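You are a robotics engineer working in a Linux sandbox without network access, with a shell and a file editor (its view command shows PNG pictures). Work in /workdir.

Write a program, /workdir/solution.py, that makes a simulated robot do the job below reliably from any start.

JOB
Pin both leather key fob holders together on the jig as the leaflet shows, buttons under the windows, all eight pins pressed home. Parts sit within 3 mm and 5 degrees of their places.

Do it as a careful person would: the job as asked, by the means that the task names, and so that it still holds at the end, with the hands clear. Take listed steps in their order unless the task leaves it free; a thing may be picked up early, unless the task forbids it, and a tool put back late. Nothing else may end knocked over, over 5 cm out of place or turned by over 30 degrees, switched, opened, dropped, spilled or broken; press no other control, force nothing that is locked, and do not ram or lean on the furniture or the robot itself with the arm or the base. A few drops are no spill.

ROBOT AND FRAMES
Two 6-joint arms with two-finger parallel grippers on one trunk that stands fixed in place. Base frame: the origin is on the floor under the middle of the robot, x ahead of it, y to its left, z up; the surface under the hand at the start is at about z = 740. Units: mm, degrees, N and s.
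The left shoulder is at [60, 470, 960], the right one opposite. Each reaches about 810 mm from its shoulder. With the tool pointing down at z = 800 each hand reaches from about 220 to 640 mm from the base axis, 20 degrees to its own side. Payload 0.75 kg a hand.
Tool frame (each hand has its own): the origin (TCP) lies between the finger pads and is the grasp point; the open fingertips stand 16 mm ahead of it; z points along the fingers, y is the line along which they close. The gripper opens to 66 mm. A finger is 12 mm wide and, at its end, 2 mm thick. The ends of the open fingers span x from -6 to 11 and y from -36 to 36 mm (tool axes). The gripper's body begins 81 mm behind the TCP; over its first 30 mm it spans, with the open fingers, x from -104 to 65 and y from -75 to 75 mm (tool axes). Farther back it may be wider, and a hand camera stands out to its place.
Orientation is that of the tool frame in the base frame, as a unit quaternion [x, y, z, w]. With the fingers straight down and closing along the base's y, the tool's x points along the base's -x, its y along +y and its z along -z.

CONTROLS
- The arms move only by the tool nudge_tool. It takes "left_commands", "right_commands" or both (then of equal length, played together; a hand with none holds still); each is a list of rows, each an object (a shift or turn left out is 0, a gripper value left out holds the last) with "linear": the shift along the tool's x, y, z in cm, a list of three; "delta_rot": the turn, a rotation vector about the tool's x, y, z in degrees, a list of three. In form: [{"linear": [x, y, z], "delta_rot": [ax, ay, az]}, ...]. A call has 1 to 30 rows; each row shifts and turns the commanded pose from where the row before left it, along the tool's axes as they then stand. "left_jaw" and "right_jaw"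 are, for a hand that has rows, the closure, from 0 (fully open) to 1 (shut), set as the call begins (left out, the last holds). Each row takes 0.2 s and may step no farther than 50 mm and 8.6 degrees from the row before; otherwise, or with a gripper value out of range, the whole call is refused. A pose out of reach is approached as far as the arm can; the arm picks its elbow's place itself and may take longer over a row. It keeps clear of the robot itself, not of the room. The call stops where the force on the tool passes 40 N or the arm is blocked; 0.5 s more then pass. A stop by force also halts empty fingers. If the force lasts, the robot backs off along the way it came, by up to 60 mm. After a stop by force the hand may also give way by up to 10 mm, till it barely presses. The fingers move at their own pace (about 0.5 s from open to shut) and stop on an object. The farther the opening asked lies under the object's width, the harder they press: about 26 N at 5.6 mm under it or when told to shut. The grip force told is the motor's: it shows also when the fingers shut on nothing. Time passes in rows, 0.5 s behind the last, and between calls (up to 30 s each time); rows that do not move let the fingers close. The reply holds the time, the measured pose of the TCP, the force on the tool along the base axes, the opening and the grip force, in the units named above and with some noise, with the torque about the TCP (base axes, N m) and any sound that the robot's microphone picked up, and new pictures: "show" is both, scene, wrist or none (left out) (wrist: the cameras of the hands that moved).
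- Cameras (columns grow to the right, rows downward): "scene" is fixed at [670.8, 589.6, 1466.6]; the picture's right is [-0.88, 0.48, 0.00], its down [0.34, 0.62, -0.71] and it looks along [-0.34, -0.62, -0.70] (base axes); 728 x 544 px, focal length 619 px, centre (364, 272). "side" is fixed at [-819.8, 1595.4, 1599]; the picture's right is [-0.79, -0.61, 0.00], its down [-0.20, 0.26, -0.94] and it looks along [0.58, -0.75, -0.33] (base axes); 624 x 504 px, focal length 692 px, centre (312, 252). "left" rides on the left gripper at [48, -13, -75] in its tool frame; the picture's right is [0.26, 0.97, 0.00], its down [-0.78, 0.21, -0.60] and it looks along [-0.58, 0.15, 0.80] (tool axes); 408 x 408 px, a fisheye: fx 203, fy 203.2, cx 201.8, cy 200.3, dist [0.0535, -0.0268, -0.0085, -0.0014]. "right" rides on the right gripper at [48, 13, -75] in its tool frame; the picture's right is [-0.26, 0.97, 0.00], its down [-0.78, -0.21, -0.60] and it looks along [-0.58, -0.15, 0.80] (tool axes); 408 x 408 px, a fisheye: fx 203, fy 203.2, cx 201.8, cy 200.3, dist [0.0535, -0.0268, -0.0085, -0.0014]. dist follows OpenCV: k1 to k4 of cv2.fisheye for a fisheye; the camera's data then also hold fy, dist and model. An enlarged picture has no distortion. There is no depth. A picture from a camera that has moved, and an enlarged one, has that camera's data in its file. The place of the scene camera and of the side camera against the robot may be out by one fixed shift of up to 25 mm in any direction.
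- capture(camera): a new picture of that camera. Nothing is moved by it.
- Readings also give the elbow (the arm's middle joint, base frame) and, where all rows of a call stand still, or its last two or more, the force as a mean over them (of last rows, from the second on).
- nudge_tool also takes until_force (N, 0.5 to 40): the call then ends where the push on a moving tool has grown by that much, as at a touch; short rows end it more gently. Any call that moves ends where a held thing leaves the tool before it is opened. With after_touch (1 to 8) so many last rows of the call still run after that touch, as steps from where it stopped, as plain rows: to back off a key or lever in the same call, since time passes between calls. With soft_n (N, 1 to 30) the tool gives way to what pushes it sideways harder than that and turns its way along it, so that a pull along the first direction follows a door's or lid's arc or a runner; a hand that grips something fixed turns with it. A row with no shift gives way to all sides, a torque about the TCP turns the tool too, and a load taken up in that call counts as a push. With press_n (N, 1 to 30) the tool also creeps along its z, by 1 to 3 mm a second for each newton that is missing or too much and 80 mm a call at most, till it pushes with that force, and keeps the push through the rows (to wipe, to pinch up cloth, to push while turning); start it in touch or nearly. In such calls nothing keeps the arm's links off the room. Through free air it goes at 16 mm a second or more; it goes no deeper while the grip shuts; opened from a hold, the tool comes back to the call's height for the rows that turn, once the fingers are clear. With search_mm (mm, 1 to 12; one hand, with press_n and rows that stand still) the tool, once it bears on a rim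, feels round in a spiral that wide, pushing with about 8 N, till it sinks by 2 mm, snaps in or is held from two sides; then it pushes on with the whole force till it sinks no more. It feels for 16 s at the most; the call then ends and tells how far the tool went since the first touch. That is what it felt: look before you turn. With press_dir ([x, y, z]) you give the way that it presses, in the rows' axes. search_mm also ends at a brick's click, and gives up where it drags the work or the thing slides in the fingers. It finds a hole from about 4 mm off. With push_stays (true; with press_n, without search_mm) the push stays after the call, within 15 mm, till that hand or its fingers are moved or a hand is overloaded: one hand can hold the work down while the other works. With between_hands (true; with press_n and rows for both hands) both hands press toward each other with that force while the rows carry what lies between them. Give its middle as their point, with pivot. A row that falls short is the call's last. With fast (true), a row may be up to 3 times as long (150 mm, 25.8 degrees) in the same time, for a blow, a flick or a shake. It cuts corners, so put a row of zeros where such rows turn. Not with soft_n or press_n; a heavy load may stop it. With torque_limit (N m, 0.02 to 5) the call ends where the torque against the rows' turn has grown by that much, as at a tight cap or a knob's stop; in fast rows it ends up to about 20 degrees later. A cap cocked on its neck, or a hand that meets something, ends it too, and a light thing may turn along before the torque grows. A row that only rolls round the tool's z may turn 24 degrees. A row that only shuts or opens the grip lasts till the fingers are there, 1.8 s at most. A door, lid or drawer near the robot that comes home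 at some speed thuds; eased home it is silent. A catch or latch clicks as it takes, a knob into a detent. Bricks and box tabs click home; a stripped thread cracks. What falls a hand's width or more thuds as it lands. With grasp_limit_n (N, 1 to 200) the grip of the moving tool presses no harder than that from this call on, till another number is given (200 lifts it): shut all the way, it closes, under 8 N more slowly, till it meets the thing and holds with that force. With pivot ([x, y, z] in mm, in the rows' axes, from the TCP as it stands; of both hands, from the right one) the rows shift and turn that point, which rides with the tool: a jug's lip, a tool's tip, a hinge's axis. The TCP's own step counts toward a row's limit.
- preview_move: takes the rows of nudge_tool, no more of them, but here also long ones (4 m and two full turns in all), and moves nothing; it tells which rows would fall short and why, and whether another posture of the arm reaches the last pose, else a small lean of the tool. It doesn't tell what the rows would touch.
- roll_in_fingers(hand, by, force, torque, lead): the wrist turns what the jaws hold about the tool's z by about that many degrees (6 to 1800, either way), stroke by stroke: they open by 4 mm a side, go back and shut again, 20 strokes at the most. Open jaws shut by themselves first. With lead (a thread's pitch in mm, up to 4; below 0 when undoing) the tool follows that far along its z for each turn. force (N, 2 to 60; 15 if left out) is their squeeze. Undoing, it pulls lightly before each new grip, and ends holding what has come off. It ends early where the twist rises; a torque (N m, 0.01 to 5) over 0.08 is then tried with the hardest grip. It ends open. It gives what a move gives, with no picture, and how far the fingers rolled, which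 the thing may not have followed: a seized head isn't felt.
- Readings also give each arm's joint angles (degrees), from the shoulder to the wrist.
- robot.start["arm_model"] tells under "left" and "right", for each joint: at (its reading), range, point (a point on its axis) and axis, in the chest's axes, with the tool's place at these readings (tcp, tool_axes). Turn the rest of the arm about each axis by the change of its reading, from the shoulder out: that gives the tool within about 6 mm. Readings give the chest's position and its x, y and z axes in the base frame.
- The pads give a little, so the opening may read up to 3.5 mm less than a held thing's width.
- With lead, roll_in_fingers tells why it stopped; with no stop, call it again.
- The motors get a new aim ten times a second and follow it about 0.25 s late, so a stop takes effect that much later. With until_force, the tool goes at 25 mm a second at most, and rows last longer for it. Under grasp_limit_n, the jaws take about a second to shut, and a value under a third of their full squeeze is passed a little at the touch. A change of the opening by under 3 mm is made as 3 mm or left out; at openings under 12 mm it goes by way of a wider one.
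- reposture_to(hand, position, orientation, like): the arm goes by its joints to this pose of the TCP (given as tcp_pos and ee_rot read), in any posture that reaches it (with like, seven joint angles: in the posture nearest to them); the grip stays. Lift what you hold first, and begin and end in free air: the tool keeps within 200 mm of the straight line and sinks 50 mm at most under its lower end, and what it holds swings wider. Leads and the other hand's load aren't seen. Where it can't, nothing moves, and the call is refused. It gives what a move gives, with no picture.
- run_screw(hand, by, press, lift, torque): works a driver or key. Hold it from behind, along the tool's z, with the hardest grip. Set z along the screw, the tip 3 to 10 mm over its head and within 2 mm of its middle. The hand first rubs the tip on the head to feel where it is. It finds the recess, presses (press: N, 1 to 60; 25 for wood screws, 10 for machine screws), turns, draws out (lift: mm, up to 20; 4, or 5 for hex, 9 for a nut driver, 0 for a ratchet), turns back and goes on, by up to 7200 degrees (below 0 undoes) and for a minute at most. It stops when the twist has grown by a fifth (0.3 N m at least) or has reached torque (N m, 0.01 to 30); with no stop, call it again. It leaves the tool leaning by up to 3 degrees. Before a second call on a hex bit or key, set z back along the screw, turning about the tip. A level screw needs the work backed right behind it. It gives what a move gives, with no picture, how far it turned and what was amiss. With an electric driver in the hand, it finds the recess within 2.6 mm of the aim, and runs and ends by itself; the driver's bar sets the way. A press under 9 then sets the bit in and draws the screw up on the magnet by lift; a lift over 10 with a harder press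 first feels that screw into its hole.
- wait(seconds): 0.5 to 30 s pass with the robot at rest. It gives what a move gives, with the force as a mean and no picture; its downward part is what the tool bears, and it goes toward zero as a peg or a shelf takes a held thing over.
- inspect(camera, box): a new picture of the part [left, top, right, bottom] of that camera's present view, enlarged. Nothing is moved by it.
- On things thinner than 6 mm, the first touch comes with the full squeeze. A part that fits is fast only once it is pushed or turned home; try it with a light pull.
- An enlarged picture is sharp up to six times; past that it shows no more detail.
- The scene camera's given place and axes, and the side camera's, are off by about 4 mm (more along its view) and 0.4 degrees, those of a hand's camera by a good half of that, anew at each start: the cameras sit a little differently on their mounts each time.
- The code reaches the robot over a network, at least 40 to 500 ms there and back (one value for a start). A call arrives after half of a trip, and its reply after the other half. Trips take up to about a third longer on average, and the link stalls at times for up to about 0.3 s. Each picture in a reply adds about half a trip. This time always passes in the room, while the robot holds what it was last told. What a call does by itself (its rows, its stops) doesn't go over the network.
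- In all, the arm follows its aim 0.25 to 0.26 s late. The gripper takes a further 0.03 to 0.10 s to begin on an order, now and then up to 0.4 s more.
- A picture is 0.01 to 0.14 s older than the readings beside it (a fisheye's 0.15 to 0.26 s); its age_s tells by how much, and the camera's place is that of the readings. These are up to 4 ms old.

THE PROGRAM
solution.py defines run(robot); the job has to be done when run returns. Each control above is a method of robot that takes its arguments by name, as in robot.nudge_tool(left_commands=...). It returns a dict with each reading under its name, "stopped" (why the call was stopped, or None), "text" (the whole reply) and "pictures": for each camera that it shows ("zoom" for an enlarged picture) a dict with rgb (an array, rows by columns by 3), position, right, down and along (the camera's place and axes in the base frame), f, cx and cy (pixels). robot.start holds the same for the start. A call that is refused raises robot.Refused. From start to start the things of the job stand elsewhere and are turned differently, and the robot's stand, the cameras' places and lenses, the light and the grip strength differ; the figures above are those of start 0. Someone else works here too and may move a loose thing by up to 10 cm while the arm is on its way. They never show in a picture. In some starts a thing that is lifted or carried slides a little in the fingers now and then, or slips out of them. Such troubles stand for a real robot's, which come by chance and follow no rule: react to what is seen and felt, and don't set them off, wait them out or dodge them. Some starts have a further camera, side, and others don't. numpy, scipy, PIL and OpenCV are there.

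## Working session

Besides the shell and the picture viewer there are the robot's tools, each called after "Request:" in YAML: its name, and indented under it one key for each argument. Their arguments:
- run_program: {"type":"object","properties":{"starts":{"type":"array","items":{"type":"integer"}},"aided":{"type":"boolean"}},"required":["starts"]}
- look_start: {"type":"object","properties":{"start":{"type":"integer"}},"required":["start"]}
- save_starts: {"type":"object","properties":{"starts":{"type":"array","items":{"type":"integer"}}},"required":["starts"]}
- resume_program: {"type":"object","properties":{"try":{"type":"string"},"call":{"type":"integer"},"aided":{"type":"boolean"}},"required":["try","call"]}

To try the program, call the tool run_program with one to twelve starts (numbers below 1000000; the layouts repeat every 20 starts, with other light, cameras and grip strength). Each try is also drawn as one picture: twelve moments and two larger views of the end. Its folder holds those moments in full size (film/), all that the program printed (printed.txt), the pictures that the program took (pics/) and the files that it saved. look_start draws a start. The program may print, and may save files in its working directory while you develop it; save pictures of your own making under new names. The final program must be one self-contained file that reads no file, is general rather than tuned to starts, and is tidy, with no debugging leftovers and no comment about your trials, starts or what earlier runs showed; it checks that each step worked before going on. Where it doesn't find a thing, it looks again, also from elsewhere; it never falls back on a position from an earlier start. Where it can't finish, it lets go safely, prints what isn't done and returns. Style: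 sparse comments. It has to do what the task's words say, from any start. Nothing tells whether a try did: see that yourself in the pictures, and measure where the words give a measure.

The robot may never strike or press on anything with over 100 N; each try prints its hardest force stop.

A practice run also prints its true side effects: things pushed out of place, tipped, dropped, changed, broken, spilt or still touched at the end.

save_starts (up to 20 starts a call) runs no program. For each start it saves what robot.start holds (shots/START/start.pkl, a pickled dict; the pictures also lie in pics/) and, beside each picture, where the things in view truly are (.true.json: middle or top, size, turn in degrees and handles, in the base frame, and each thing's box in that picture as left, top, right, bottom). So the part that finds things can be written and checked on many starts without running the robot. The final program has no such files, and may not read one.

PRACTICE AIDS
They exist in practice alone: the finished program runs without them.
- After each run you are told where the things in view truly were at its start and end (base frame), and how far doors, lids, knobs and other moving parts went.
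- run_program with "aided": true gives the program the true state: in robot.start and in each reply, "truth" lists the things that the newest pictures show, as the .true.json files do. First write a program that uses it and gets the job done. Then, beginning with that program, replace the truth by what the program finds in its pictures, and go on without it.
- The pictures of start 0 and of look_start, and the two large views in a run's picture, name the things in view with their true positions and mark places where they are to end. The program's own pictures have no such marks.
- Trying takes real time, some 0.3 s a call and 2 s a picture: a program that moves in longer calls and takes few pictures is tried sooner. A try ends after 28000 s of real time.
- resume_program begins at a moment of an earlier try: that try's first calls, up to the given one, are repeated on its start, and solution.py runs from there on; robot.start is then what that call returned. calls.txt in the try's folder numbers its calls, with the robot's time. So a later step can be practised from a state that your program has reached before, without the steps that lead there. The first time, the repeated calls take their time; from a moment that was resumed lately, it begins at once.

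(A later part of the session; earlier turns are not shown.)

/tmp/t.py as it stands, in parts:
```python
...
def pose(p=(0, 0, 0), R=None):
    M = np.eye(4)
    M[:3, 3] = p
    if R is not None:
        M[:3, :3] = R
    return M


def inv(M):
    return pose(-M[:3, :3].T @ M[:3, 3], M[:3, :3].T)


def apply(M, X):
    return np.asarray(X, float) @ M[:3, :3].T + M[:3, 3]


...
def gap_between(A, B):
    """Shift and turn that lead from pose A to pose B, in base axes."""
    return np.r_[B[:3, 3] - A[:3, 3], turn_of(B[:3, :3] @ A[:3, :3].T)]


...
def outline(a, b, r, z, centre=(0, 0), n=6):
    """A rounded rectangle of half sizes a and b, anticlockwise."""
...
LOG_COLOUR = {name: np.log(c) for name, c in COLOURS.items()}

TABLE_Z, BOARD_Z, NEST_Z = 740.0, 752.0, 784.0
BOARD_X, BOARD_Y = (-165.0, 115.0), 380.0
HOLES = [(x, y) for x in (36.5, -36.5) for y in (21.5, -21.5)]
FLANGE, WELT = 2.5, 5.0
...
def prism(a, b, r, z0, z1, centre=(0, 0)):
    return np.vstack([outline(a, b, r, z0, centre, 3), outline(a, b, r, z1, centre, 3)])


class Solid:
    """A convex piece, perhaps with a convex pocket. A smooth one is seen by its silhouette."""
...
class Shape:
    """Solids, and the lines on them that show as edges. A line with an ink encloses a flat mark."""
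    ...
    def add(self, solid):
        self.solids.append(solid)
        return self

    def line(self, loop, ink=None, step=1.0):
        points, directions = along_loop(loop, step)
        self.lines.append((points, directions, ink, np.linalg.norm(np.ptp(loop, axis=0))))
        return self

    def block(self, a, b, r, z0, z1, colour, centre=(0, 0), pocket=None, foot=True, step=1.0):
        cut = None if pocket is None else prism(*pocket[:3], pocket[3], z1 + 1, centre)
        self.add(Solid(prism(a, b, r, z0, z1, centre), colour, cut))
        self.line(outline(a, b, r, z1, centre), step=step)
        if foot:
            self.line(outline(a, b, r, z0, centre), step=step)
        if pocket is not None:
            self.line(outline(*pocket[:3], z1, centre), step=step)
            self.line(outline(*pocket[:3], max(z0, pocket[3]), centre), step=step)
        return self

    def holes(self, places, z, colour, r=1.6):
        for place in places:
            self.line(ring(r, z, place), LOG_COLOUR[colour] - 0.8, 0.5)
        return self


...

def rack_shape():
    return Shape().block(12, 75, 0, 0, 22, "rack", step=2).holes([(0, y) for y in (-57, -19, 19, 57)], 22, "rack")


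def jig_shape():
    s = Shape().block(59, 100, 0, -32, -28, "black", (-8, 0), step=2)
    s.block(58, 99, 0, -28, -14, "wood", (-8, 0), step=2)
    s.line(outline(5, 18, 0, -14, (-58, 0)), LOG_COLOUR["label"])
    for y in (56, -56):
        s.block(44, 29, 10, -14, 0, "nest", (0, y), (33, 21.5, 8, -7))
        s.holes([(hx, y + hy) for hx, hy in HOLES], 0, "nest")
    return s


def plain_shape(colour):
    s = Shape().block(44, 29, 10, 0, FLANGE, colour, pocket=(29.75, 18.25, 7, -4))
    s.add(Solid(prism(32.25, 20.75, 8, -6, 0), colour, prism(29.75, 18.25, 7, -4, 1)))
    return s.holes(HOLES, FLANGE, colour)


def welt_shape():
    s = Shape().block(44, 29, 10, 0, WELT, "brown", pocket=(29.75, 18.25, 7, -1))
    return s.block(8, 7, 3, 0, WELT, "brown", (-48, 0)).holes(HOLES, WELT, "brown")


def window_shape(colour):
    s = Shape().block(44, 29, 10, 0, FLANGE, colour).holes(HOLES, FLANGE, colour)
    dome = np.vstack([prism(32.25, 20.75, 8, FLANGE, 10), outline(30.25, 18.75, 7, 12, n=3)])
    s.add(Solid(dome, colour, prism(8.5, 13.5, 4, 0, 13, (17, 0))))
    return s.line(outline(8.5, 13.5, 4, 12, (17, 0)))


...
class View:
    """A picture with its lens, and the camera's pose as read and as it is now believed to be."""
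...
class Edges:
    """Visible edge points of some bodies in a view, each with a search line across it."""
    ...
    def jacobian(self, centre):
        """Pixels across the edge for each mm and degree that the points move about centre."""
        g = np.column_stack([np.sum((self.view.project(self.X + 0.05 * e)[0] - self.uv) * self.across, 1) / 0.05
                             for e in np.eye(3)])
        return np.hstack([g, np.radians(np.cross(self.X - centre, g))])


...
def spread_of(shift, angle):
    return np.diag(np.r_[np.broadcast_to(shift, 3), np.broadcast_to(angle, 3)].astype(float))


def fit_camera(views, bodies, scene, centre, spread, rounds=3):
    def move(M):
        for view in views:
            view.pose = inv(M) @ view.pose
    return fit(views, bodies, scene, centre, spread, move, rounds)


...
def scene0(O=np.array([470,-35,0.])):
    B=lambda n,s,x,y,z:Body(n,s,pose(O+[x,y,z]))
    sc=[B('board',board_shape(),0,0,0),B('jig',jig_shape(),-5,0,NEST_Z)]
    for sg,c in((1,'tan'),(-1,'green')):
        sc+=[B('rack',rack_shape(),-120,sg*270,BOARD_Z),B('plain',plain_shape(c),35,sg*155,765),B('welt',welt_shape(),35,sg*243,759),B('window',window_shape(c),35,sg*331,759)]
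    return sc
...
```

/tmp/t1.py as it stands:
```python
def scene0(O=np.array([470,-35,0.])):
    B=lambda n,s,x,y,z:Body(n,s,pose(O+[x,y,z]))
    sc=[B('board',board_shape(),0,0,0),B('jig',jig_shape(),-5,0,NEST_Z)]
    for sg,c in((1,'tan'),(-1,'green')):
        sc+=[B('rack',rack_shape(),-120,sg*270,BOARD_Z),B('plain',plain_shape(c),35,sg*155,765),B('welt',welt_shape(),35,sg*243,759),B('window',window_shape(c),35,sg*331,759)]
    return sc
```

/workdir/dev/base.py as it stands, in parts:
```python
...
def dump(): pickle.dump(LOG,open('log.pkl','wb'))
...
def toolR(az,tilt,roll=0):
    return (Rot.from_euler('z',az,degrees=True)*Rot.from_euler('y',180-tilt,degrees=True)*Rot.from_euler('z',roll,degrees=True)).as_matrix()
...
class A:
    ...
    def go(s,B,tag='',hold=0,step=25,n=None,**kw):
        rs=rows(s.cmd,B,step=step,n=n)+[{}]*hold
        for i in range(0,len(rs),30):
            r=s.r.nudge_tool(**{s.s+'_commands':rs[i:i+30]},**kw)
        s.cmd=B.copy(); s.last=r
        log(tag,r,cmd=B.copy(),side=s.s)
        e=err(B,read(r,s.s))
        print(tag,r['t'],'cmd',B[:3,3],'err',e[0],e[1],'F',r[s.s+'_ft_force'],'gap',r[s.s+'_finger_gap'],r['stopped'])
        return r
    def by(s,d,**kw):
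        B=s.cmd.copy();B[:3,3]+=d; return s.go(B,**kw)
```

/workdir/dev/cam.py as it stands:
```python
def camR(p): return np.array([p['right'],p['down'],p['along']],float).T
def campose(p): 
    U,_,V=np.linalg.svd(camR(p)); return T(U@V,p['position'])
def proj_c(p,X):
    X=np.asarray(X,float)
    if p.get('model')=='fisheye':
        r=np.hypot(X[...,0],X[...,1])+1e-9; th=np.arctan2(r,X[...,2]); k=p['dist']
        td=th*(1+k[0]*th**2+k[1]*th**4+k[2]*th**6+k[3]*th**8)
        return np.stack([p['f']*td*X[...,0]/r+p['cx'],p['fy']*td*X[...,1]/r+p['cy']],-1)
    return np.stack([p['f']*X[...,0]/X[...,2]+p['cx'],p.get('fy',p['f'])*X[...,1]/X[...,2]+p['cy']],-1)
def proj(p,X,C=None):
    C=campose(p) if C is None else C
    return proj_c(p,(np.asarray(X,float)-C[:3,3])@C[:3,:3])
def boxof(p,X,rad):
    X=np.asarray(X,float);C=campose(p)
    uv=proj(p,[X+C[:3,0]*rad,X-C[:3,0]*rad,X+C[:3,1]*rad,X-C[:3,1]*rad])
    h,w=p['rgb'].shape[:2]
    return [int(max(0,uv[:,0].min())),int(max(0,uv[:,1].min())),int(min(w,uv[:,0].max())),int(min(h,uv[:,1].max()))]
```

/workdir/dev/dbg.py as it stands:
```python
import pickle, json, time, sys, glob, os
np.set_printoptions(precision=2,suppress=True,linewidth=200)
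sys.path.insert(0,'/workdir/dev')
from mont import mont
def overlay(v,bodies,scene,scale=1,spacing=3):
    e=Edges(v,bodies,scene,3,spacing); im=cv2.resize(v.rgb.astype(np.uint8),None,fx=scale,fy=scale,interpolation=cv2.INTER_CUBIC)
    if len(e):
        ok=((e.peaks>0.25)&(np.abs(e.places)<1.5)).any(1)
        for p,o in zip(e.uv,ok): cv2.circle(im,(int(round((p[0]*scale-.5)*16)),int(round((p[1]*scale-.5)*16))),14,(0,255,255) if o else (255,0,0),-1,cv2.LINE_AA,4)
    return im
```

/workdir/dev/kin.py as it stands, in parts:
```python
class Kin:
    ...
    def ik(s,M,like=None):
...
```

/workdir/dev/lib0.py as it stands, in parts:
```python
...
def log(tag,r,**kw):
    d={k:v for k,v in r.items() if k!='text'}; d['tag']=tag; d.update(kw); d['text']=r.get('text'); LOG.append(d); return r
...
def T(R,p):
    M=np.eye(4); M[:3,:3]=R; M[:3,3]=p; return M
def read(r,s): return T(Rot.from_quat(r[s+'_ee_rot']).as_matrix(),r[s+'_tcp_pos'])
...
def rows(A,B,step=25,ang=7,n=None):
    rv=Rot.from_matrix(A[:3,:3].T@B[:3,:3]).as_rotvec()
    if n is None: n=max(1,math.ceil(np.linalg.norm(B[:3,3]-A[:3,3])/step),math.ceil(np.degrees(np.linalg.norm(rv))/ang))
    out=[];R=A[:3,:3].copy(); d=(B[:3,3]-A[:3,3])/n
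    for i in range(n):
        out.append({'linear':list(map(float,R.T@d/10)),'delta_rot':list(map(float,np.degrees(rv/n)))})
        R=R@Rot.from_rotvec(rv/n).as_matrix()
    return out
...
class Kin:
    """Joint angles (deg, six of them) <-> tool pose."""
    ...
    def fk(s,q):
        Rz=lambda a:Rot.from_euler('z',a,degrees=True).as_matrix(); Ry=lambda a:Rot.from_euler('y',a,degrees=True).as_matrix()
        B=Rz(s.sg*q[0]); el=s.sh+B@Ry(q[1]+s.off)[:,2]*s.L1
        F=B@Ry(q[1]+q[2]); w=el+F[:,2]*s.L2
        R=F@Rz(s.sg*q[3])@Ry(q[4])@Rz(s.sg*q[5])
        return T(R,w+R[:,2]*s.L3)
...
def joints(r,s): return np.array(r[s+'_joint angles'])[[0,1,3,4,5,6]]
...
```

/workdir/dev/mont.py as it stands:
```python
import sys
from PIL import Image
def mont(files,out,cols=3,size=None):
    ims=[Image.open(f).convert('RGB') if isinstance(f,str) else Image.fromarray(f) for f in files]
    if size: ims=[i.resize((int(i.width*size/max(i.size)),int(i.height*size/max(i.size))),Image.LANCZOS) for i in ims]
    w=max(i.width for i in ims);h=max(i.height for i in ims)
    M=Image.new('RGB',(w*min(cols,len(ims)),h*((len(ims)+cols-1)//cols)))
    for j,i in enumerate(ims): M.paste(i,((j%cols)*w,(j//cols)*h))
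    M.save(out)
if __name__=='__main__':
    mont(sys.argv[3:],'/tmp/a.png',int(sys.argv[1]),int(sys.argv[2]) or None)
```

View /tmp/a.png

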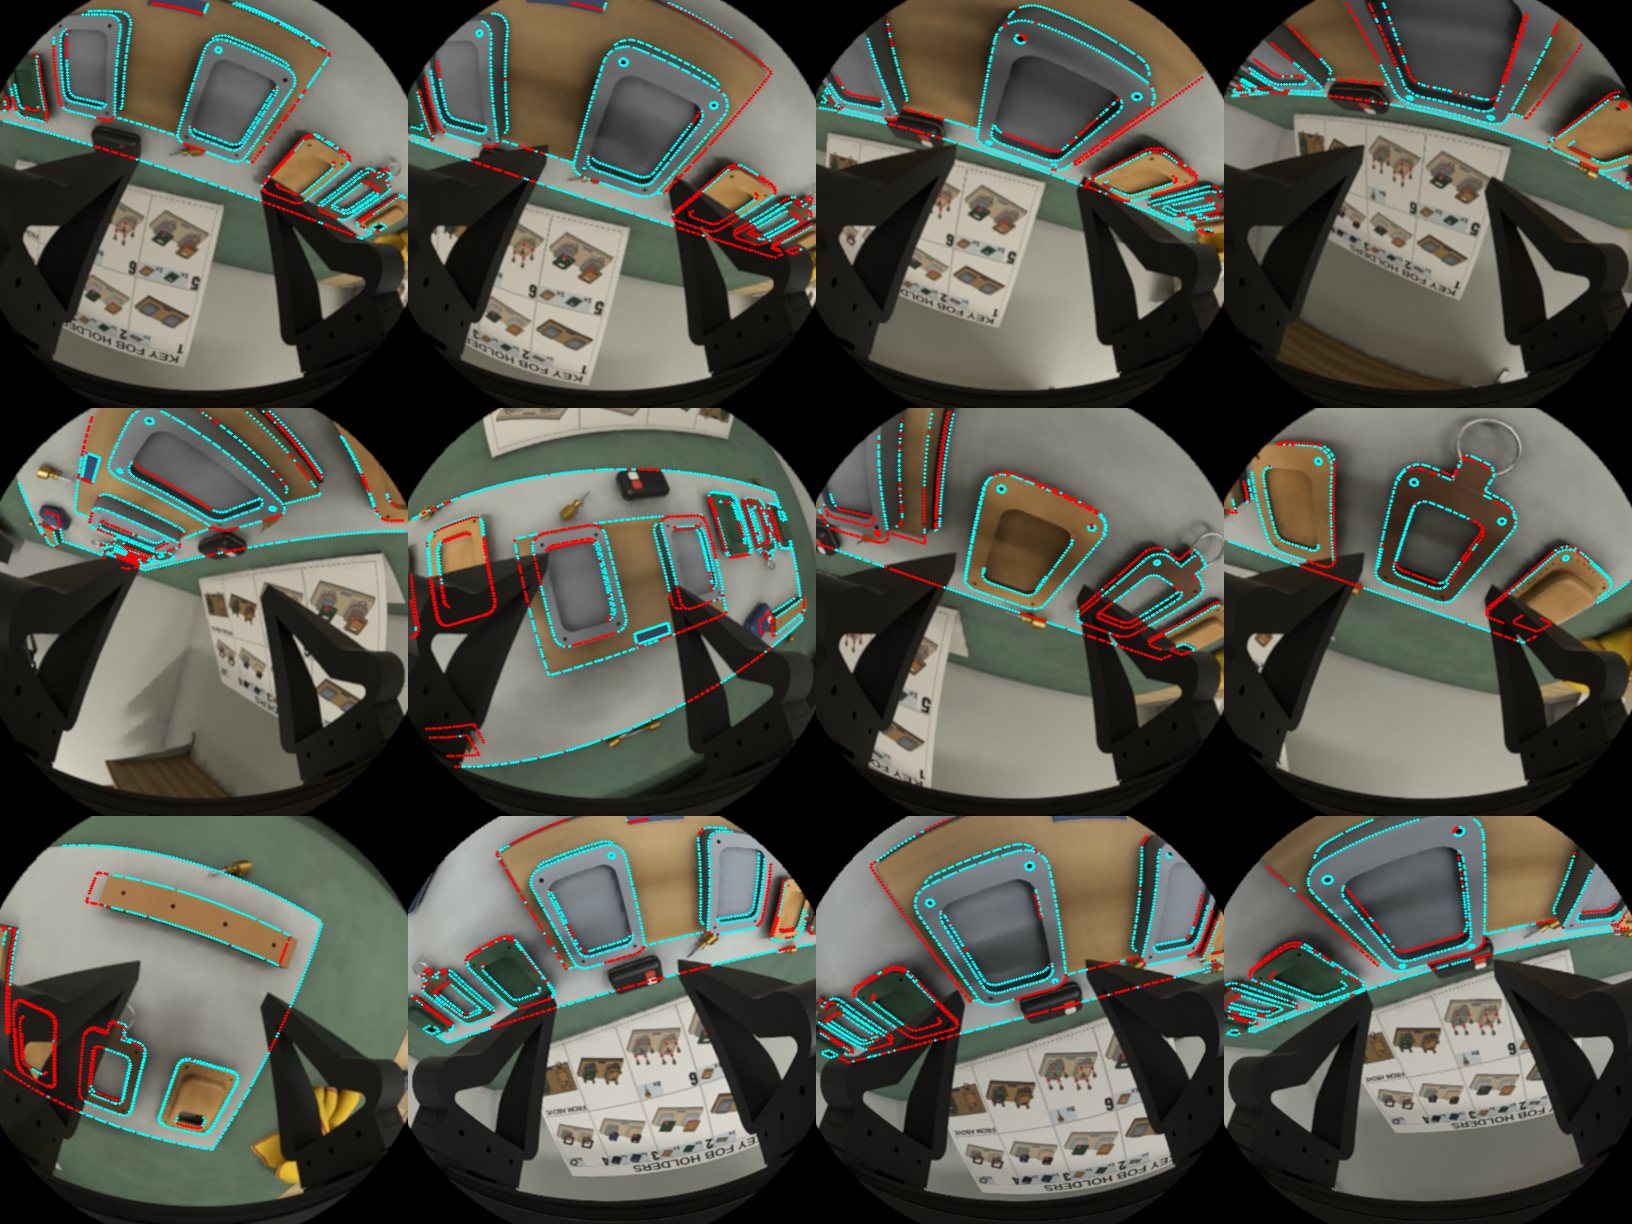

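```bash
cd /workdir; cat > dev/ba.py <<'EOF'
def bundle(groups,sc,fixed,reach=7,iters=12):
    """groups: list of lists of views sharing a pose correction"""
    keys={};rows=[]
    for gi,g in enumerate(groups):
        c=g[0].pose[:3,3]
        for v in g:
            e=Edges(v,[b for b in sc if b.shape.lines],sc,reach,4)
            if not len(e): continue
            J=e.jacobian(c)
            for i in range(len(e)):
                b=sc[e.who[i]]
                if e.line[i]>=len(b.shape.lines): continue
                pts=b.shape.lines[e.line[i]][0]; mid=(pts.max(0)+pts.min(0))/2
                loc=apply(inv(b.pose),e.X[i])-mid
                k=keys.setdefault((e.who[i],e.line[i]),len(keys)); g3=J[i,:3]@b.pose[:3,:3]
                half=np.ptp(pts,axis=0)/2
                sx,sy=np.sign(loc[:2]) if half[0]>3 else loc[:2]/half[:2]
                rows.append((gi,k,J[i],np.r_[g3[0]*sx,g3[1]*sy,g3],e.places[i],e.peaks[i]))
    n=len(groups)*6+len(keys)*5
    from scipy.sparse import lil_matrix,diags
    A=lil_matrix((len(rows),n))
    for i,r in enumerate(rows):
        A[i,r[0]*6:r[0]*6+6]=r[2]; o=len(groups)*6+r[1]*5; A[i,o:o+5]=r[3]
    A=A.tocsr();places=np.array([r[4] for r in rows]);peaks=np.array([r[5] for r in rows]);rr=np.arange(len(rows))
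    P=np.r_[np.full(len(groups)*6,.01),np.full(len(keys)*5,.1)]
    for (w,l),k in keys.items():
        for d in fixed.get((sc[w].name,l),[]): P[len(groups)*6+k*5+d]=300
    z=np.zeros(n)
    for width in np.geomspace(6,1,iters):
        miss=places-(A@z)[:,None];lk=peaks/(1+(miss/width)**2)**2;j=lk.argmax(1);w=lk[rr,j]
        H=(A.T@diags(w)@A).toarray()+np.diag(P);z=np.linalg.solve(H,A.T@(w*places[rr,j]))
    sd=np.sqrt(np.diag(np.linalg.inv(H)));m=miss[rr,j];print('rms',m[np.abs(m)<1.5].std(),(np.abs(m)<1.5).mean())
    for (w,l),k in sorted(keys.items()):
        o=len(groups)*6+k*5;pts=sc[w].shape.lines[l][0];mid=(pts.max(0)+pts.min(0))/2+sc[w].at-sc[0].at;half=np.ptp(pts,axis=0)/2
        cur=np.r_[half[:2],mid]
        if sd[o:o+5].min()<.3: print('%-7s %2d'%(sc[w].name,l),' '.join('%7.2f%s'%(c+d,' ' if s<.25 else '?') for c,d,s in zip(cur,z[o:o+5],sd[o:o+5])),'|',z[o:o+5].round(1))
def load_groups(sc):
    LG=pickle.load(open('runs/005_start0/log.pkl','rb'));G=[]
    for i,r in enumerate(LG):
        if r['tag']=='view':
            v=View(r['pictures'][r['side']]); z=View(LG[i+1]['pictures']['zoom']);c=np.array(r[r['side']+'_tcp_pos'])
            f=fit_camera([v],sc,sc,c,spread_of(7,3),4)
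            z.pose=v.pose@inv(v.read)@z.read
            fit_camera([v,z],sc,sc,c,spread_of(1,.5),2);G.append([v,z])
    v=View(pickle.load(open('shots/0/start.pkl','rb'))['pictures']['scene']);c=sc[1].at
    print(fit_camera([v],sc,sc,c,spread_of(12,.4),4).share)
    zs=[View(r['pictures']['zoom']) for r in LG if r['tag'].startswith('sc_')]
    for z in zs:z.pose=v.pose.copy()
    print(fit_camera(zs,sc,sc,c,spread_of(2,.2),3).share);G.append(zs)
    v=View(pickle.load(open('shots/5/start.pkl','rb'))['pictures']['scene'])
    print(fit_camera([v],sc,sc,c,spread_of(12,.4),4).share)
    from PIL import Image
    zs=[]
    for n in range(7,12):
        p=json.load(open(f'runs/002_start5/pics/{n:03d}_zoom.json'));p['rgb']=np.array(Image.open(f'runs/002_start5/pics/{n:03d}_zoom.png').convert('RGB'));zs.append(View(p));zs[-1].pose=v.pose.copy()
    print(fit_camera(zs,sc,sc,c,spread_of(2,.2),3).share);G.append(zs)
    return G
EOF
sed -i 's/sg\*270/sg*280/' /tmp/t1.py
cat src/[abc]_*.py dev/dbg.py /tmp/t1.py dev/ba.py > /tmp/t.py; cat >> /tmp/t.py <<'EOF'
sc=scene0();G=load_groups(sc)
bundle(G,sc,{('board',0):[4],('welt',0):[2,3],('window',0):[2,3],('plain',0):[2,3]},reach=12)
EOF
python3 /tmp/t.py
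```

```text
0.7961730449251248
0.5733204912111727
0.7599667774086378
0.6639304683727668
rms 0.42753069419709494 0.8373934464690701
board    0  139.77   379.83   -24.95     0.10   751.99  | [-0.2 -0.2  0.   0.1 -0. ]
jig      0   60.30    97.67   -14.56     1.19   756.54  | [ 1.3 -2.3 -1.6  1.2  0.5]
jig      1   60.36   100.36   -14.35    -0.30   752.84  | [ 1.4  0.4 -1.4 -0.3  0.8]
jig      2   58.92    97.88   -14.11     0.07   768.49  | [ 0.9 -1.1 -1.1  0.1 -1.5]
jig      3   57.86    98.18   -14.90     0.03   759.71  | [-0.1 -0.8 -1.9  0.   3.7]
jig      4    5.17    18.38   -64.86     0.35   770.97  | [ 0.2  0.4 -1.9  0.4  1. ]
jig      5   43.90    28.88    -8.91    56.16   783.93  | [-0.1 -0.1 -3.9  0.2 -0.1]
jig      6   43.87    29.01    -8.89    56.02   770.39  | [-0.1  0.  -3.9  0.   0.4]
jig      7   32.74    21.30    -8.84    56.09   784.18  | [-0.3 -0.2 -3.8  0.1  0.2]
jig      8   31.05    20.97    -7.33    56.09   779.20  | [-1.9 -0.5 -2.3  0.1  2.2]
jig      9    1.31     1.42    27.81    77.63   784.20  | [-0.3 -0.1 -3.7  0.1  0.2]
jig     10    1.39     1.47    27.68    34.68   784.22  | [-0.2 -0.1 -3.8  0.2  0.2]
jig     11    1.39     1.41   -45.26    77.59   784.36  | [-0.2 -0.2 -3.8  0.1  0.4]
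jig     12    1.45     1.41   -45.30    34.66   784.43  | [-0.1 -0.2 -3.8  0.2  0.4]
jig     13   43.86    28.92    -8.93   -55.86   783.93  | [-0.1 -0.1 -3.9  0.1 -0.1]
jig     14   43.86    29.17    -8.92   -55.85   770.50  | [-0.1  0.2 -3.9  0.1  0.5]
jig     15   32.82    21.31    -8.86   -55.90   784.11  | [-0.2 -0.2 -3.9  0.1  0.1]
jig     16   31.90    19.67    -8.03   -57.30   779.00  | [-1.1 -1.8 -3.  -1.3  2. ]
jig     17    1.47     1.43    27.72   -34.36   784.17  | [-0.1 -0.1 -3.8  0.1  0.2]
jig     18    1.44     1.41    27.73   -77.41   784.13  | [-0.1 -0.2 -3.8  0.1  0.1]
jig     19    1.45     1.44   -45.30   -34.38   784.26  | [-0.1 -0.1 -3.8  0.1  0.3]
jig     20    1.52     1.51   -45.30   -77.39   784.17  | [-0.  -0.1 -3.8  0.1  0.2]
rack     0   12.01    73.97  -119.89   279.01   773.23  | [ 0.  -1.   0.1 -1.  -0.8]
rack     1   12.63    75.38? -119.56   278.66?  754.49? | [ 0.6  0.4  0.4 -1.3  2.5]
rack     2    1.73     1.72  -119.88   222.07   773.26? | [ 0.2  0.2  0.1 -0.9 -0.7]
rack     3    1.69     1.68  -119.86   260.03   773.27? | [ 0.1  0.1  0.1 -1.  -0.7]
rack     4    1.68     1.69  -119.88   298.01   773.28? | [ 0.1  0.1  0.1 -1.  -0.7]
rack     5    1.69     1.70  -119.90   335.97   773.27? | [ 0.1  0.1  0.1 -1.  -0.7]
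plain    0   43.87    28.85    35.00   155.06   767.50  | [-0.1 -0.2 -0.   0.1 -0. ]
plain    1   44.01    29.18    35.13   155.10   765.48  | [0.  0.2 0.1 0.1 0.5]
plain    2   29.60    18.05    35.01   154.96   767.80  | [-0.1 -0.2  0.  -0.   0.3]
plain    3   29.30    17.58    35.26   155.04   768.22? | [-0.5 -0.7  0.3  0.   3.2]
plain    4    1.58     1.58    71.54   176.55   767.75  | [0.  0.  0.  0.1 0.2]
plain    5    1.56     1.55    71.56   133.60   767.81  | [-0.  -0.   0.1  0.1  0.3]
plain    6    1.54     1.52    -1.45   176.57   767.81  | [-0.  -0.   0.   0.1  0.3]
plain    7    1.53     1.47    -1.43   133.65   767.90  | [-0.  -0.1  0.1  0.1  0.4]
welt     0   43.84    28.84    34.99   242.99   764.01  | [-0.2 -0.2 -0.  -0.   0. ]
welt     1   43.72    29.11    34.81   242.85   759.79  | [-0.3  0.1 -0.2 -0.1  0.8]
welt     2   29.70    18.22    35.08   242.97   764.16  | [-0.  -0.   0.1 -0.   0.2]
welt     3   27.24    18.17    34.06   242.89   759.15  | [-2.5 -0.1 -0.9 -0.1  0.1]
welt     4    7.88?    6.88   -12.88?  243.05   764.07  | [-0.1 -0.1  0.1  0.   0.1]
welt     5    7.01?    6.77   -13.88?  243.17   759.78  | [-1.  -0.2 -0.9  0.2  0.8]
welt     6    1.58     1.57    71.55   264.49   764.24  | [ 0.   0.   0.  -0.   0.2]
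welt     7    1.58     1.54    71.55   221.51   764.25  | [ 0.  -0.   0.   0.   0.2]
welt     8    1.54     1.54    -1.42   264.50   764.29  | [-0.  -0.   0.1  0.   0.3]
welt     9    1.54     1.54    -1.43   221.57   764.30  | [-0.  -0.   0.1  0.1  0.3]
window   0   43.86    28.87    35.04   330.95   762.01  | [-0.1 -0.1  0.  -0.   0.5]
window   1   43.83    29.19    34.81   331.01   760.25  | [-0.2  0.2 -0.2  0.   1.3]
window   2    1.56     1.55    71.56   352.44   762.21  | [-0.  -0.   0.1 -0.1  0.7]
window   3    1.58     1.57    71.56   309.46   762.24  | [ 0.   0.   0.1 -0.   0.7]
window   4    1.57     1.56    -1.40   352.50   762.32  | [-0.  -0.   0.1 -0.   0.8]
window   5    1.55     1.55    -1.42   309.51   762.33  | [-0.  -0.   0.1  0.   0.8]
window   6    8.17    13.09    49.84   330.68   770.85  | [-0.3 -0.4 -2.2 -0.3 -0.2]
rack     0   12.05    74.00  -119.78  -279.00   773.17? | [ 0.  -1.   0.2  1.  -0.8]
rack     4    1.23?    1.49? -119.63? -260.06?  774.12? | [-0.3 -0.1  0.4  0.9  0.1]
plain    0   43.88    28.86    34.97  -155.00   767.19  | [-0.1 -0.1 -0.   0.  -0.3]
plain    1   44.38    29.42    35.38  -155.18   765.19  | [ 0.4  0.4  0.4 -0.2  0.2]
plain    2   29.74    18.18    34.97  -155.09   767.39  | [-0.  -0.1 -0.  -0.1 -0.1]
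plain    3   29.72    18.21    35.03  -155.12   767.65? | [-0.  -0.   0.  -0.1  2.6]
plain    4    1.48?    1.49?   71.52  -133.37?  767.62? | [-0.1 -0.1  0.   0.1  0.1]
plain    5    1.50?    1.51?   71.49? -176.30?  767.63? | [-0.1 -0.1 -0.   0.2  0.1]
plain    6    1.52     1.52    -1.35  -132.44   768.41  | [-0.  -0.   0.1  1.1  0.9]
plain    7    1.48     1.48    -1.48  -176.53   767.52  | [-0.1 -0.1  0.  -0.   0. ]
welt     0   43.86    28.82    35.01  -242.97   763.64  | [-0.1 -0.2  0.   0.  -0.4]
welt     1   44.22    28.72    35.37  -242.88   759.22  | [ 0.2 -0.3  0.4  0.1  0.2]
welt     2   29.68    18.12    35.07  -243.06   763.77  | [-0.1 -0.1  0.1 -0.1 -0.2]
welt     3   26.80?   18.40    33.88? -242.68   758.82  | [-2.9  0.2 -1.1  0.3 -0.2]
welt     4    7.84?    6.88   -12.84? -242.82   763.51? | [-0.2 -0.1  0.2  0.2 -0.5]
welt     5    7.51?    6.98   -13.32? -242.81   759.24? | [-0.5 -0.  -0.3  0.2  0.2]
welt     8    1.41     1.45    -1.44  -221.42   764.02  | [-0.2 -0.1  0.1  0.1  0. ]
welt     9    1.50     1.48    -1.39  -264.46   763.76? | [-0.1 -0.1  0.1  0.  -0.2]
window   0   43.85    28.97    35.01  -331.04   761.34  | [-0.1 -0.   0.  -0.  -0.2]
window   1   44.63?   29.31    35.55? -331.17   759.60  | [ 0.6  0.3  0.6 -0.2  0.6]
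window   4    1.15     1.51    -1.13  -309.38   761.91? | [-0.4 -0.1  0.4  0.1  0.4]
window   5    1.43     1.49    -1.49? -352.73?  761.57? | [-0.1 -0.1  0.  -0.2  0.1]
window   6    8.05    12.79    49.62? -331.10   770.60? | [-0.5 -0.7 -2.4 -0.1 -0.4]
```

```bash
cd /workdir; python3 - <<'EOF'
import re
s=open('src/b_model.py').read()
a=s.index('def rack_shape');b=s.index('def welt_shape')
s=s[:a]+'''def rack_shape():
    s = Shape().block(12, 74, 0, 0, 21.2, "rack", foot=False, step=2)
    return s.holes([(0, y) for y in (-57, -19, 19, 57)], 21.2, "rack", 1.7)


def jig_shape():
    """Its origin lies between the nests, level with their tops."""
    s = Shape().block(60, 100, 0, -32, -28, "black", (-6, 0), step=2)
    s.add(Solid(np.vstack([prism(59, 98, 0, -28, -15.5, (-6, 0)), outline(57.5, 96.5, 0, -14, (-6, 0))]),
                "wood", smooth=True))
    s.line(outline(5.1, 18.2, 0, -13.5, (-56, 0)), LOG_COLOUR["label"])
    for y in (NEST_Y, -NEST_Y):
        s.block(44, 29, 10, -14, 0, "nest", (0, y), (32.8, 21.3, 8, -5))
        s.holes([(hx, y + hy) for hx, hy in HOLES], 0, "nest", 1.5)
    return s


def plain_shape(colour):
    s = Shape().block(44, 29, 10, 0, FLANGE, colour, pocket=(29.7, 18.2, 7, -2))
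    s.add(Solid(prism(32.25, 20.75, 8, -4.5, 0), colour, prism(29.7, 18.2, 7, -2, 1)))
    return s.holes(HOLES, FLANGE, colour)


'''+s[b:]
s=s.replace('''            self.line(outline(*pocket[:3], max(z0, pocket[3]), centre), step=step)\n''','')
s=s.replace('TABLE_Z, BOARD_Z, NEST_Z = 740.0, 752.0, 784.0','TABLE_Z, BOARD_Z, NEST_Z, NEST_Y = 740.0, 752.0, 784.0, 56.0')
s=s.replace('prism(8.5, 13.5, 4, 0, 13, (17, 0))','prism(8.1, 13, 4, 0, 13, (14.8, 0))').replace('outline(8.5, 13.5, 4, 12, (17, 0))','outline(8.1, 13, 4, 11.7, (14.8, 0))').replace('29.75, 18.25','29.7, 18.2')
open('src/b_model.py','w').write(s)
EOF
sed -i 's/sg\*280/sg*279/; s/-5,0,NEST_Z/-9,0,NEST_Z/' /tmp/t1.py; cp /tmp/t1.py dev/scene0.py
cat src/[abc]_*.py dev/dbg.py /tmp/t1.py dev/ba.py > /tmp/t.py; cat >> /tmp/t.py <<'EOF'
import lib0
sc=scene0();G=load_groups(sc)
LG=[r for r in pickle.load(open('runs/005_start0/log.pkl','rb')) if r['tag']=='view']
st=pickle.load(open('shots/0/start.pkl','rb'))
def screws(k,q):
    S=[];M0=k.fk(q)
    for j in range(6):
        d=q.copy();d[j]+=.01;S.append(gap_between(M0,k.fk(d))/.01)
    return np.array(S).T
for side in('left','right'):
    k=lib0.Kin(st,side);rows=[];ys=[]
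    for r,g in zip(LG,G):
        if r['side']!=side:continue
        q=lib0.joints(r,side);M=lib0.read(r,side);D=g[0].pose@inv(g[0].read);e=gap_between(M,D@M);S=screws(k,q)
        print(side,q,'dq',np.linalg.solve(S,e),'e',e)
        R=M[:3,:3];Cm=np.zeros((6,6));Cm[:3,:3]=R;Cm[3:,3:]=R
        tau=S[2]/10;tau_w=(S[2]+np.cross(np.radians(S[3:].T),R@np.array([-25,0,-110]))[:,2])/10
        rows.append((S,Cm,tau,tau_w));ys.append(e)
    W=np.r_[1,1,1,4,4,4]
    for name,f in (('off',lambda S,C,t,tw:S),('off+cam',lambda S,C,t,tw:np.hstack([S,C])),('off+cam+sag',lambda S,C,t,tw:np.hstack([S,C,(S*tw)[:,1:5]])),('off+cam+sag+base',lambda S,C,t,tw:np.hstack([S,C,(S*tw)[:,1:5],np.eye(6)[:,:3]]))):
        A=np.vstack([f(*r)*W[:,None] for r in rows]);y=np.concatenate([e*W for e in ys]);x=np.linalg.solve(A.T@A+1e-3*np.eye(A.shape[1]),A.T@y)
        res=(y-A@x).reshape(-1,6)/W;print(name,x,'\n   res',res.std(0))
    print(res)
EOF
python3 /tmp/t.py
```

```text
0.8474737845567207
0.7097328749008199
0.8389261744966443
0.781630492323981
left [ 54.5  49.8  54.  -22.4  63.7  62.2] dq [-0.64 -2.47  4.33  3.74 -4.15  3.37] e [-6.68 -1.76 -1.07 -5.33  2.09  3.07]
left [ 54.1  54.   53.7 -23.2  60.   63.7] dq [-0.65 -2.42  4.33  3.65 -4.21  3.45] e [-6.38 -1.61 -0.93 -5.35  2.04  3.32]
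left [ 58.4  50.4  68.  -52.7  49.   89.8] dq [-0.53 -1.62  2.8   3.53 -2.78  3.7 ] e [-7.69  2.73 -5.93 -5.19  3.25  2.91]
left [ 55.1  44.8  85.3 -97.7  29.8 118.3] dq [-0.33 -1.35  2.36  3.86 -1.7   3.24] e [-7.48  9.68 -8.01 -3.92  4.98  3.17]
left [ 41.1  39.9  88.7  76.3  22.6 -94.9] dq [-0.77 -1.88  3.57  7.69 -3.77 -1.75] e [ 9.53 14.9   3.95 -1.84  1.79  7.3 ]
left [  54.4   37.    85.9  -38.6   25.4 -124.9] dq [-0.96 -1.84  2.88  2.37 -3.96  3.98] e [-2.85  3.07  3.77 -5.81  2.76  3.25]
left [51.1 40.2 70.9 -0.5 49.5 91.2] dq [-0.82 -1.85  2.85  4.26 -3.74  2.22] e [-1.78 -2.6   5.9  -5.11  1.94  4.41]
left [ 44.   43.1  79.2 -25.6  42.9  60.9] dq [-0.71 -1.75  3.15  3.25 -3.82  3.52] e [-5.76 -0.25 -0.28 -5.49  1.02  4.26]
left [ 35.9  34.4  96.3 -27.6  32.2  57.1] dq [-0.86 -1.49  2.7   3.07 -3.73  3.52] e [-5.03  0.57  0.33 -5.48  0.32  4.75]
left [ 25.7  28.  108.6 -27.5  23.6  49.1] dq [-1.13 -1.41  2.62  2.79 -3.91  3.48] e [-4.01  2.11  1.21 -5.33 -0.65  5.09]
left [26.6 31.6 92.5  8.9 74.5 23. ] dq [-1.08 -1.67  2.82  4.21 -3.73  1.75] e [-2.33 -5.55 -0.08 -3.36 -0.86  5.56]
off [-0.84 -1.58  2.39  4.06 -3.11  2.5 ] 
   res [1.72 0.8  1.02 0.18 0.25 0.3 ]
off+cam [-0.9  -1.47  2.12  4.11 -3.04 -3.27  2.11  0.65 -0.11 -0.1  -0.15 -5.65] 
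   res [1.63 0.79 0.9  0.18 0.26 0.25]
off+cam+sag [-0.91 -0.27  0.07  3.92 -3.06 -3.18  2.01  0.37  1.07 -0.14 -0.22 -5.54  1.58 -4.56 -5.57  2.07] 
   res [1.2  1.06 0.79 0.23 0.26 0.16]
off+cam+sag+base [-1.27  0.93 -1.13  4.06 -2.84  3.31  1.46 -1.43  0.7  -0.23  0.25  1.37  1.06 -2.08 -0.27  1.61 -9.82  5.28  1.56] 
   res [0.22 0.38 0.26 0.07 0.07 0.08]
[[ 0.05  0.32  0.02  0.01  0.04  0.04]
 [ 0.16  0.15 -0.07  0.02  0.02  0.03]
 [ 0.09 -0.24  0.14  0.05  0.02  0.12]
 [-0.51 -0.95  0.01  0.04  0.09  0.15]
 [-0.08  0.13 -0.4  -0.04  0.06 -0.07]
 [-0.13 -0.37  0.57  0.04  0.09 -0.06]
 [ 0.39  0.5   0.33  0.02  0.05 -0.05]
 [ 0.12  0.03 -0.09 -0.   -0.09  0.01]
 [ 0.16 -0.   -0.1  -0.08 -0.06 -0.01]
 [-0.13  0.36 -0.2  -0.14 -0.09 -0.07]
 [-0.12  0.06 -0.21 -0.14  0.13 -0.09]]
right [ 49.8  37.4  76.7 -23.8  52.1  62. ] dq [-1.14 -2.01  3.02  3.38 -2.13 -0.49] e [-4.73 -6.72  0.26  2.74  2.02 -1.29]
right [ 49.4  42.2  76.9 -25.5  47.5  64.2] dq [-1.16 -1.91  2.98  3.39 -2.11 -0.45] e [-4.45 -7.2   0.32  2.66  2.04 -1.6 ]
right [ 53.9  40.2  88.2 -62.1  40.2  99.6] dq [-1.08 -1.68  2.65  2.84 -1.68  0.33] e [ -4.51 -12.25  -3.49   1.94   2.65  -1.92]
right [  49.7   37.2  101.3 -117.7   28.6  136.9] dq [-1.23 -1.39  2.36  2.06 -0.89  0.93] e [ -0.57 -18.58  -4.34   0.95   2.66  -2.72]
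right [  34.2   33.9  100.4   85.5   26.9 -110.1] dq [-1.63 -1.24  1.98  4.88 -1.08 -2.68] e [ 10.68 -15.17   4.83   1.22   0.16  -4.08]
right [  48.8   28.7  101.5  -46.4   16.9 -120. ] dq [-1.14 -1.44  1.55  3.65 -1.98 -0.9 ] e [-0.46 -5.84  4.33  2.88  1.69 -1.7 ]
right [45.6 30.7 87.7  2.4 42.5 84. ] dq [-1.14 -1.73  2.37  4.12 -1.69 -1.4 ] e [-2.51 -4.12  4.8   2.97  1.47 -1.84]
right [ 37.8  35.9  93.4 -27.5  34.1  58.2] dq [-1.3  -1.59  2.53  3.02 -2.07 -0.3 ] e [-4.16 -8.1   0.8   2.75  1.09 -2.2 ]
right [ 27.9  28.9 106.4 -27.7  25.3  51. ] dq [-1.5  -1.34  2.19  2.8  -2.1  -0.33] e [-3.77 -8.61  0.93  2.69  0.35 -2.5 ]
right [ 16.   24.8 114.4 -22.6  18.4  36.1] dq [-1.81 -1.13  1.83  3.34 -2.02 -1.2 ] e [-3.08 -9.65  1.59  2.48 -0.34 -2.74]
right [18.1 27.7 99.6  6.3 72.2 15.4] dq [-1.63 -1.29  1.66  3.25 -1.3  -1.57] e [-2.13 -0.54  2.62  3.2  -0.09 -2.24]
off [-1.29 -1.47  1.94  3.63 -1.56 -0.99] 
   res [1.82 1.92 1.05 0.24 0.17 0.19]
off+cam [-1.16 -1.15  1.41  3.59 -1.44 -3.77  1.98 -3.27 -0.73  0.12  0.02  2.89] 
   res [1.13 0.68 0.73 0.14 0.13 0.13]
off+cam+sag [-1.18  0.03  0.06  3.51 -1.47 -5.14  2.1  -3.07 -0.5   0.14  0.01  4.22  1.44 -2.93 -2.81  1.  ] 
   res [0.84 0.81 0.69 0.17 0.12 0.11]
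off+cam+sag+base [-0.85 -0.25  0.57  3.71 -1.27 -0.83  2.21 -2.02 -0.39  0.31  0.19  0.05  0.53  0.03  0.72  0.19 -1.31 -6.07 -0.42] 
   res [0.24 0.23 0.33 0.03 0.07 0.05]
[[ 0.32 -0.03 -0.07 -0.    0.01 -0.  ]
 [ 0.13 -0.14 -0.3  -0.02  0.11 -0.03]
 [ 0.11  0.18  0.37 -0.01  0.05 -0.02]
 [-0.23  0.28  0.25 -0.    0.02  0.02]
 [-0.3  -0.2   0.01  0.02  0.04  0.02]
 [-0.22  0.44  0.64 -0.    0.06  0.03]
 [ 0.47 -0.24  0.27 -0.03  0.05  0.01]
 [-0.15 -0.08 -0.26  0.02 -0.04 -0.06]
 [-0.1  -0.02 -0.39  0.04 -0.13 -0.03]
 [-0.2  -0.36 -0.41  0.05 -0.07  0.01]
 [ 0.18  0.16 -0.11  0.08  0.11  0.13]]
```

```bash
cd /workdir; sed -i 's/^        print(tag,r/        if 0: print(tag,r/' dev/base.py; cat dev/base.py dev/kin.py dev/cam.py > solution.py; cat >> solution.py <<'EOF'
def rep(robot,a,k,M,tag='rep'):
    q=k.ik(M)
    r=robot.reposture_to(hand=a.s,position=list(M[:3,3]),orientation=list(Rot.from_matrix(M[:3,:3]).as_quat()),like=list(np.insert(q,2,0)))
    a.cmd=M.copy(); log(tag,r,cmd=M.copy(),side=a.s); return r
def run(robot):
    L=A(robot,'left'); k=Kin(robot.start,'left'); Rr=A(robot,'right'); kr=Kin(robot.start,'right')
    th=robot.start['truth']
    for a,kk,s in ((L,k,1),(Rr,kr,-1)):
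        rep(robot,a,kk,T(toolR(0,-30,0),[400,s*200-35,850]))
        for jaw in (0,0.4,0.7,1):
            r=a.by([0,0,0],tag='g',hold=3,show='wrist',**{a.s+'_jaw':jaw})
            p=r['pictures'][a.s];M=read(r,a.s);g=r[a.s+'_finger_gap']
            for sg in (1,-1):
                log('finger',robot.inspect(camera=a.s,box=boxof(p,M[:3,3]+M[:3,:3]@[0,sg*g/2,5],20)),side=a.s,M=M,gap=g)
                if jaw==1:break
        a.by([0,0,0],tag='o',hold=3,**{a.s+'_jaw':0})
        n=0
        for t in th:
            c=np.array(t['centre'])
            if t['name'] in('stitching pin','car remote') and s*(c[1]+35)>0 and c[0]<480 and t['tilt'] in(0,90):
                if t['name']=='stitching pin':
                    n+=1
                    if n>2: continue
                for tilt in (-30,15):
                    M=T(toolR(-s*20,tilt,0),c+[0,0,0]); M[:3,3]+=(M[:3,:3]@[-48,s*13,75])/90*-45
                    M[2,3]=max(M[2,3],805)
                    if kk.ik(M) is None: continue
                    M2=M.copy();M2[2,3]+=50
                    try: rep(robot,a,kk,M2)
                    except robot.Refused as e: print(e);continue
                    r=a.go(M,'view',hold=2,show='wrist')
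                    log('zoom',robot.inspect(camera=a.s,box=boxof(r['pictures'][a.s],c,32 if 'pin' in t['name'] else 45)),side=a.s,M=read(r,a.s),thing=t)
                    a.go(M2,'up')
        rep(robot,a,kk,T(toolR(0,0),[330,s*450,1000]))
    dump()
EOF
```

```text
(no output)
```

Request:
run_program:
  starts: [4,8,19]
  aided: true

```text
start 4: the program ran to its end; ended at 65 s after 68 calls; force stops 0; side effects: none; picture: runs/006_start4/film.png
truly, at the start (base frame, mm): plain shell middle [505.0, 120.0, 763.0], turned 0.0 degrees; car remote middle [421.0, 118.0, 761.0], turned -105.0 degrees; ring welt middle [489.0, 208.0, 761.0], turned 0.0 degrees; window shell middle [505.0, 296.0, 765.0], turned 0.0 degrees; plain shell middle [505.0, -190.0, 763.0], turned 0.0 degrees; car remote middle [396.0, -197.0, 761.0], turned 78.0 degrees; ring welt middle [489.0, -278.0, 761.0], turned 0.0 degrees; window shell middle [505.0, -366.0, 765.0], turned 0.0 degrees; stitching pin middle [334.0, -116.0, 758.0], turned -129.0 degrees; stitching pin middle [399.0, 266.0, 758.0], turned 81.0 degrees; stitching pin middle [301.0, 59.0, 751.0], turned 131.0 degrees; stitching pin middle [603.0, 246.0, 760.0], turned 17.0 degrees; stitching pin middle [570.0, -318.0, 758.0], turned 86.0 degrees; stitching pin middle [370.0, -297.0, 758.0], turned -84.0 degrees; stitching pin middle [394.0, -254.0, 758.0], turned 108.0 degrees; stitching pin middle [320.0, -163.0, 758.0], turned -172.0 degrees
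truly, at the end (base frame, mm): plain shell middle [505.0, 120.0, 763.0], turned 0.0 degrees; car remote middle [421.0, 118.0, 761.0], turned -105.0 degrees; ring welt middle [489.0, 208.0, 761.0], turned 0.0 degrees; window shell middle [505.0, 296.0, 765.0], turned 0.0 degrees; plain shell middle [505.0, -190.0, 763.0], turned 0.0 degrees; car remote middle [425.0, -207.0, 761.0], turned 76.0 degrees; ring welt middle [489.0, -278.0, 761.0], turned 0.0 degrees; window shell middle [505.0, -366.0, 765.0], turned 0.0 degrees; stitching pin middle [335.0, -117.0, 758.0], turned -49.0 degrees; stitching pin middle [401.0, 266.0, 758.0], turned 18.0 degrees; stitching pin middle [301.0, 59.0, 751.0], turned 131.0 degrees; stitching pin middle [603.0, 246.0, 760.0], turned 17.0 degrees; stitching pin middle [572.0, -318.0, 758.0], turned 19.0 degrees; stitching pin middle [372.0, -297.0, 758.0], turned -14.0 degrees; stitching pin middle [395.0, -253.0, 758.0], turned 41.0 degrees; stitching pin middle [320.0, -161.0, 758.0], turned 103.0 degrees

start 8: the program ran to its end; ended at 87 s after 76 calls; force stops 0; side effects: none; picture: runs/006_start8/film.png
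truly, at the start (base frame, mm): plain shell middle [505.0, 120.0, 763.0], turned 0.0 degrees; car remote middle [358.0, 97.0, 761.0], turned -76.0 degrees; ring welt middle [488.0, 208.0, 761.0], turned 0.0 degrees; window shell middle [505.0, 296.0, 765.0], turned 0.0 degrees; plain shell middle [505.0, -190.0, 763.0], turned 0.0 degrees; car remote middle [348.0, -178.0, 761.0], turned -74.0 degrees; ring welt middle [489.0, -278.0, 761.0], turned 0.0 degrees; window shell middle [505.0, -366.0, 765.0], turned 0.0 degrees; stitching pin middle [321.0, 227.0, 758.0], turned 103.0 degrees; stitching pin middle [412.0, 337.0, 758.0], turned 92.0 degrees; stitching pin middle [577.0, 200.0, 758.0], turned -24.0 degrees; stitching pin middle [457.0, 348.0, 752.0], turned 110.0 degrees; stitching pin middle [344.0, -111.0, 758.0], turned -83.0 degrees; stitching pin middle [430.0, -196.0, 758.0], turned 17.0 degrees; stitching pin middle [437.0, -348.0, 758.0], turned -21.0 degrees; stitching pin middle [315.0, -122.0, 758.0], turned 161.0 degrees
truly, at the end (base frame, mm): plain shell middle [505.0, 120.0, 763.0], turned 0.0 degrees; car remote middle [358.0, 97.0, 761.0], turned -76.0 degrees; ring welt middle [488.0, 208.0, 761.0], turned 0.0 degrees; window shell middle [505.0, 296.0, 765.0], turned 0.0 degrees; plain shell middle [505.0, -190.0, 763.0], turned 0.0 degrees; car remote middle [348.0, -178.0, 761.0], turned -74.0 degrees; ring welt middle [489.0, -278.0, 761.0], turned 0.0 degrees; window shell middle [505.0, -366.0, 765.0], turned 0.0 degrees; stitching pin middle [321.0, 227.0, 758.0], turned 103.0 degrees; stitching pin middle [412.0, 337.0, 758.0], turned 92.0 degrees; stitching pin middle [577.0, 200.0, 758.0], turned -24.0 degrees; stitching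 pin middle [457.0, 348.0, 752.0], turned 110.0 degrees; stitching pin middle [344.0, -111.0, 758.0], turned -83.0 degrees; stitching pin middle [430.0, -196.0, 758.0], turned 17.0 degrees; stitching pin middle [437.0, -348.0, 758.0], turned -21.0 degrees; stitching pin middle [315.0, -122.0, 758.0], turned 161.0 degrees

start 19: the program ran to its end; ended at 81 s after 72 calls; force stops 0; side effects: none; picture: runs/006_start19/film.png
truly, at the start (base frame, mm): plain shell middle [505.0, 120.0, 763.0], turned 0.0 degrees; car remote middle [342.0, 79.0, 761.0], turned -11.0 degrees; ring welt middle [489.0, 208.0, 761.0], turned 0.0 degrees; window shell middle [505.0, 296.0, 765.0], turned 0.0 degrees; plain shell middle [505.0, -190.0, 763.0], turned 0.0 degrees; car remote middle [370.0, -185.0, 761.0], turned 0.0 degrees; ring welt middle [489.0, -278.0, 761.0], turned 0.0 degrees; window shell middle [505.0, -366.0, 765.0], turned 0.0 degrees; stitching pin middle [298.0, -26.0, 758.0], turned -157.0 degrees; stitching pin middle [318.0, 386.0, 746.0], turned -155.0 degrees; stitching pin middle [543.0, 352.0, 751.0], turned 97.0 degrees; stitching pin middle [373.0, 226.0, 758.0], turned -59.0 degrees; stitching pin middle [403.0, -282.0, 758.0], turned -24.0 degrees; stitching pin middle [430.0, -219.0, 758.0], turned 3.0 degrees; stitching pin middle [355.0, -55.0, 758.0], turned 121.0 degrees; stitching pin middle [330.0, -391.0, 758.0], turned 34.0 degrees
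truly, at the end (base frame, mm): plain shell middle [505.0, 120.0, 763.0], turned 0.0 degrees; car remote middle [342.0, 79.0, 761.0], turned -11.0 degrees; ring welt middle [489.0, 208.0, 761.0], turned 0.0 degrees; window shell middle [505.0, 296.0, 765.0], turned 0.0 degrees; plain shell middle [505.0, -190.0, 763.0], turned 0.0 degrees; car remote middle [370.0, -185.0, 761.0], turned 0.0 degrees; ring welt middle [489.0, -278.0, 761.0], turned 0.0 degrees; window shell middle [505.0, -366.0, 765.0], turned 0.0 degrees; stitching pin middle [298.0, -26.0, 758.0], turned -157.0 degrees; stitching pin middle [318.0, 386.0, 746.0], turned -155.0 degrees; stitching pin middle [543.0, 352.0, 751.0], turned 97.0 degrees; stitching pin middle [373.0, 226.0, 758.0], turned -59.0 degrees; stitching pin middle [403.0, -282.0, 758.0], turned -24.0 degrees; stitching pin middle [430.0, -219.0, 758.0], turned 3.0 degrees; stitching pin middle [355.0, -55.0, 758.0], turned 121.0 degrees; stitching pin middle [330.0, -391.0, 758.0], turned 34.0 degrees
```

```bash
cd /workdir; ls runs; cat > /tmp/t.py <<'EOF'
import sys,glob; sys.path.insert(0,'dev')
from lib0 import *
from mont import mont
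LG=pickle.load(open(glob.glob('runs/*_start8/log.pkl')[-1],'rb'))
v=[r['pictures']['zoom']['rgb'] for r in LG if r['tag']=='finger']
w=[r['pictures']['zoom']['rgb'] for r in LG if r['tag']=='zoom']
print([r['gap'] for r in LG if r['tag']=='finger'],len(w))
mont([(255*(x/255.)**.6).astype(np.uint8) for x in (v[0],v[1],v[4],v[6])]+w[:8],'/tmp/a.png',4)
EOF
python3 /tmp/t.py
```

```text
002_start5
003_start0
004_start0
005_start0
006_start19
006_start4
006_start8
[66.0, 66.0, 39.9, 39.9, 20.1, 20.1, 0.0, 66.0, 66.0, 39.9, 39.9, 20.1, 20.1, 0.0] 12
```

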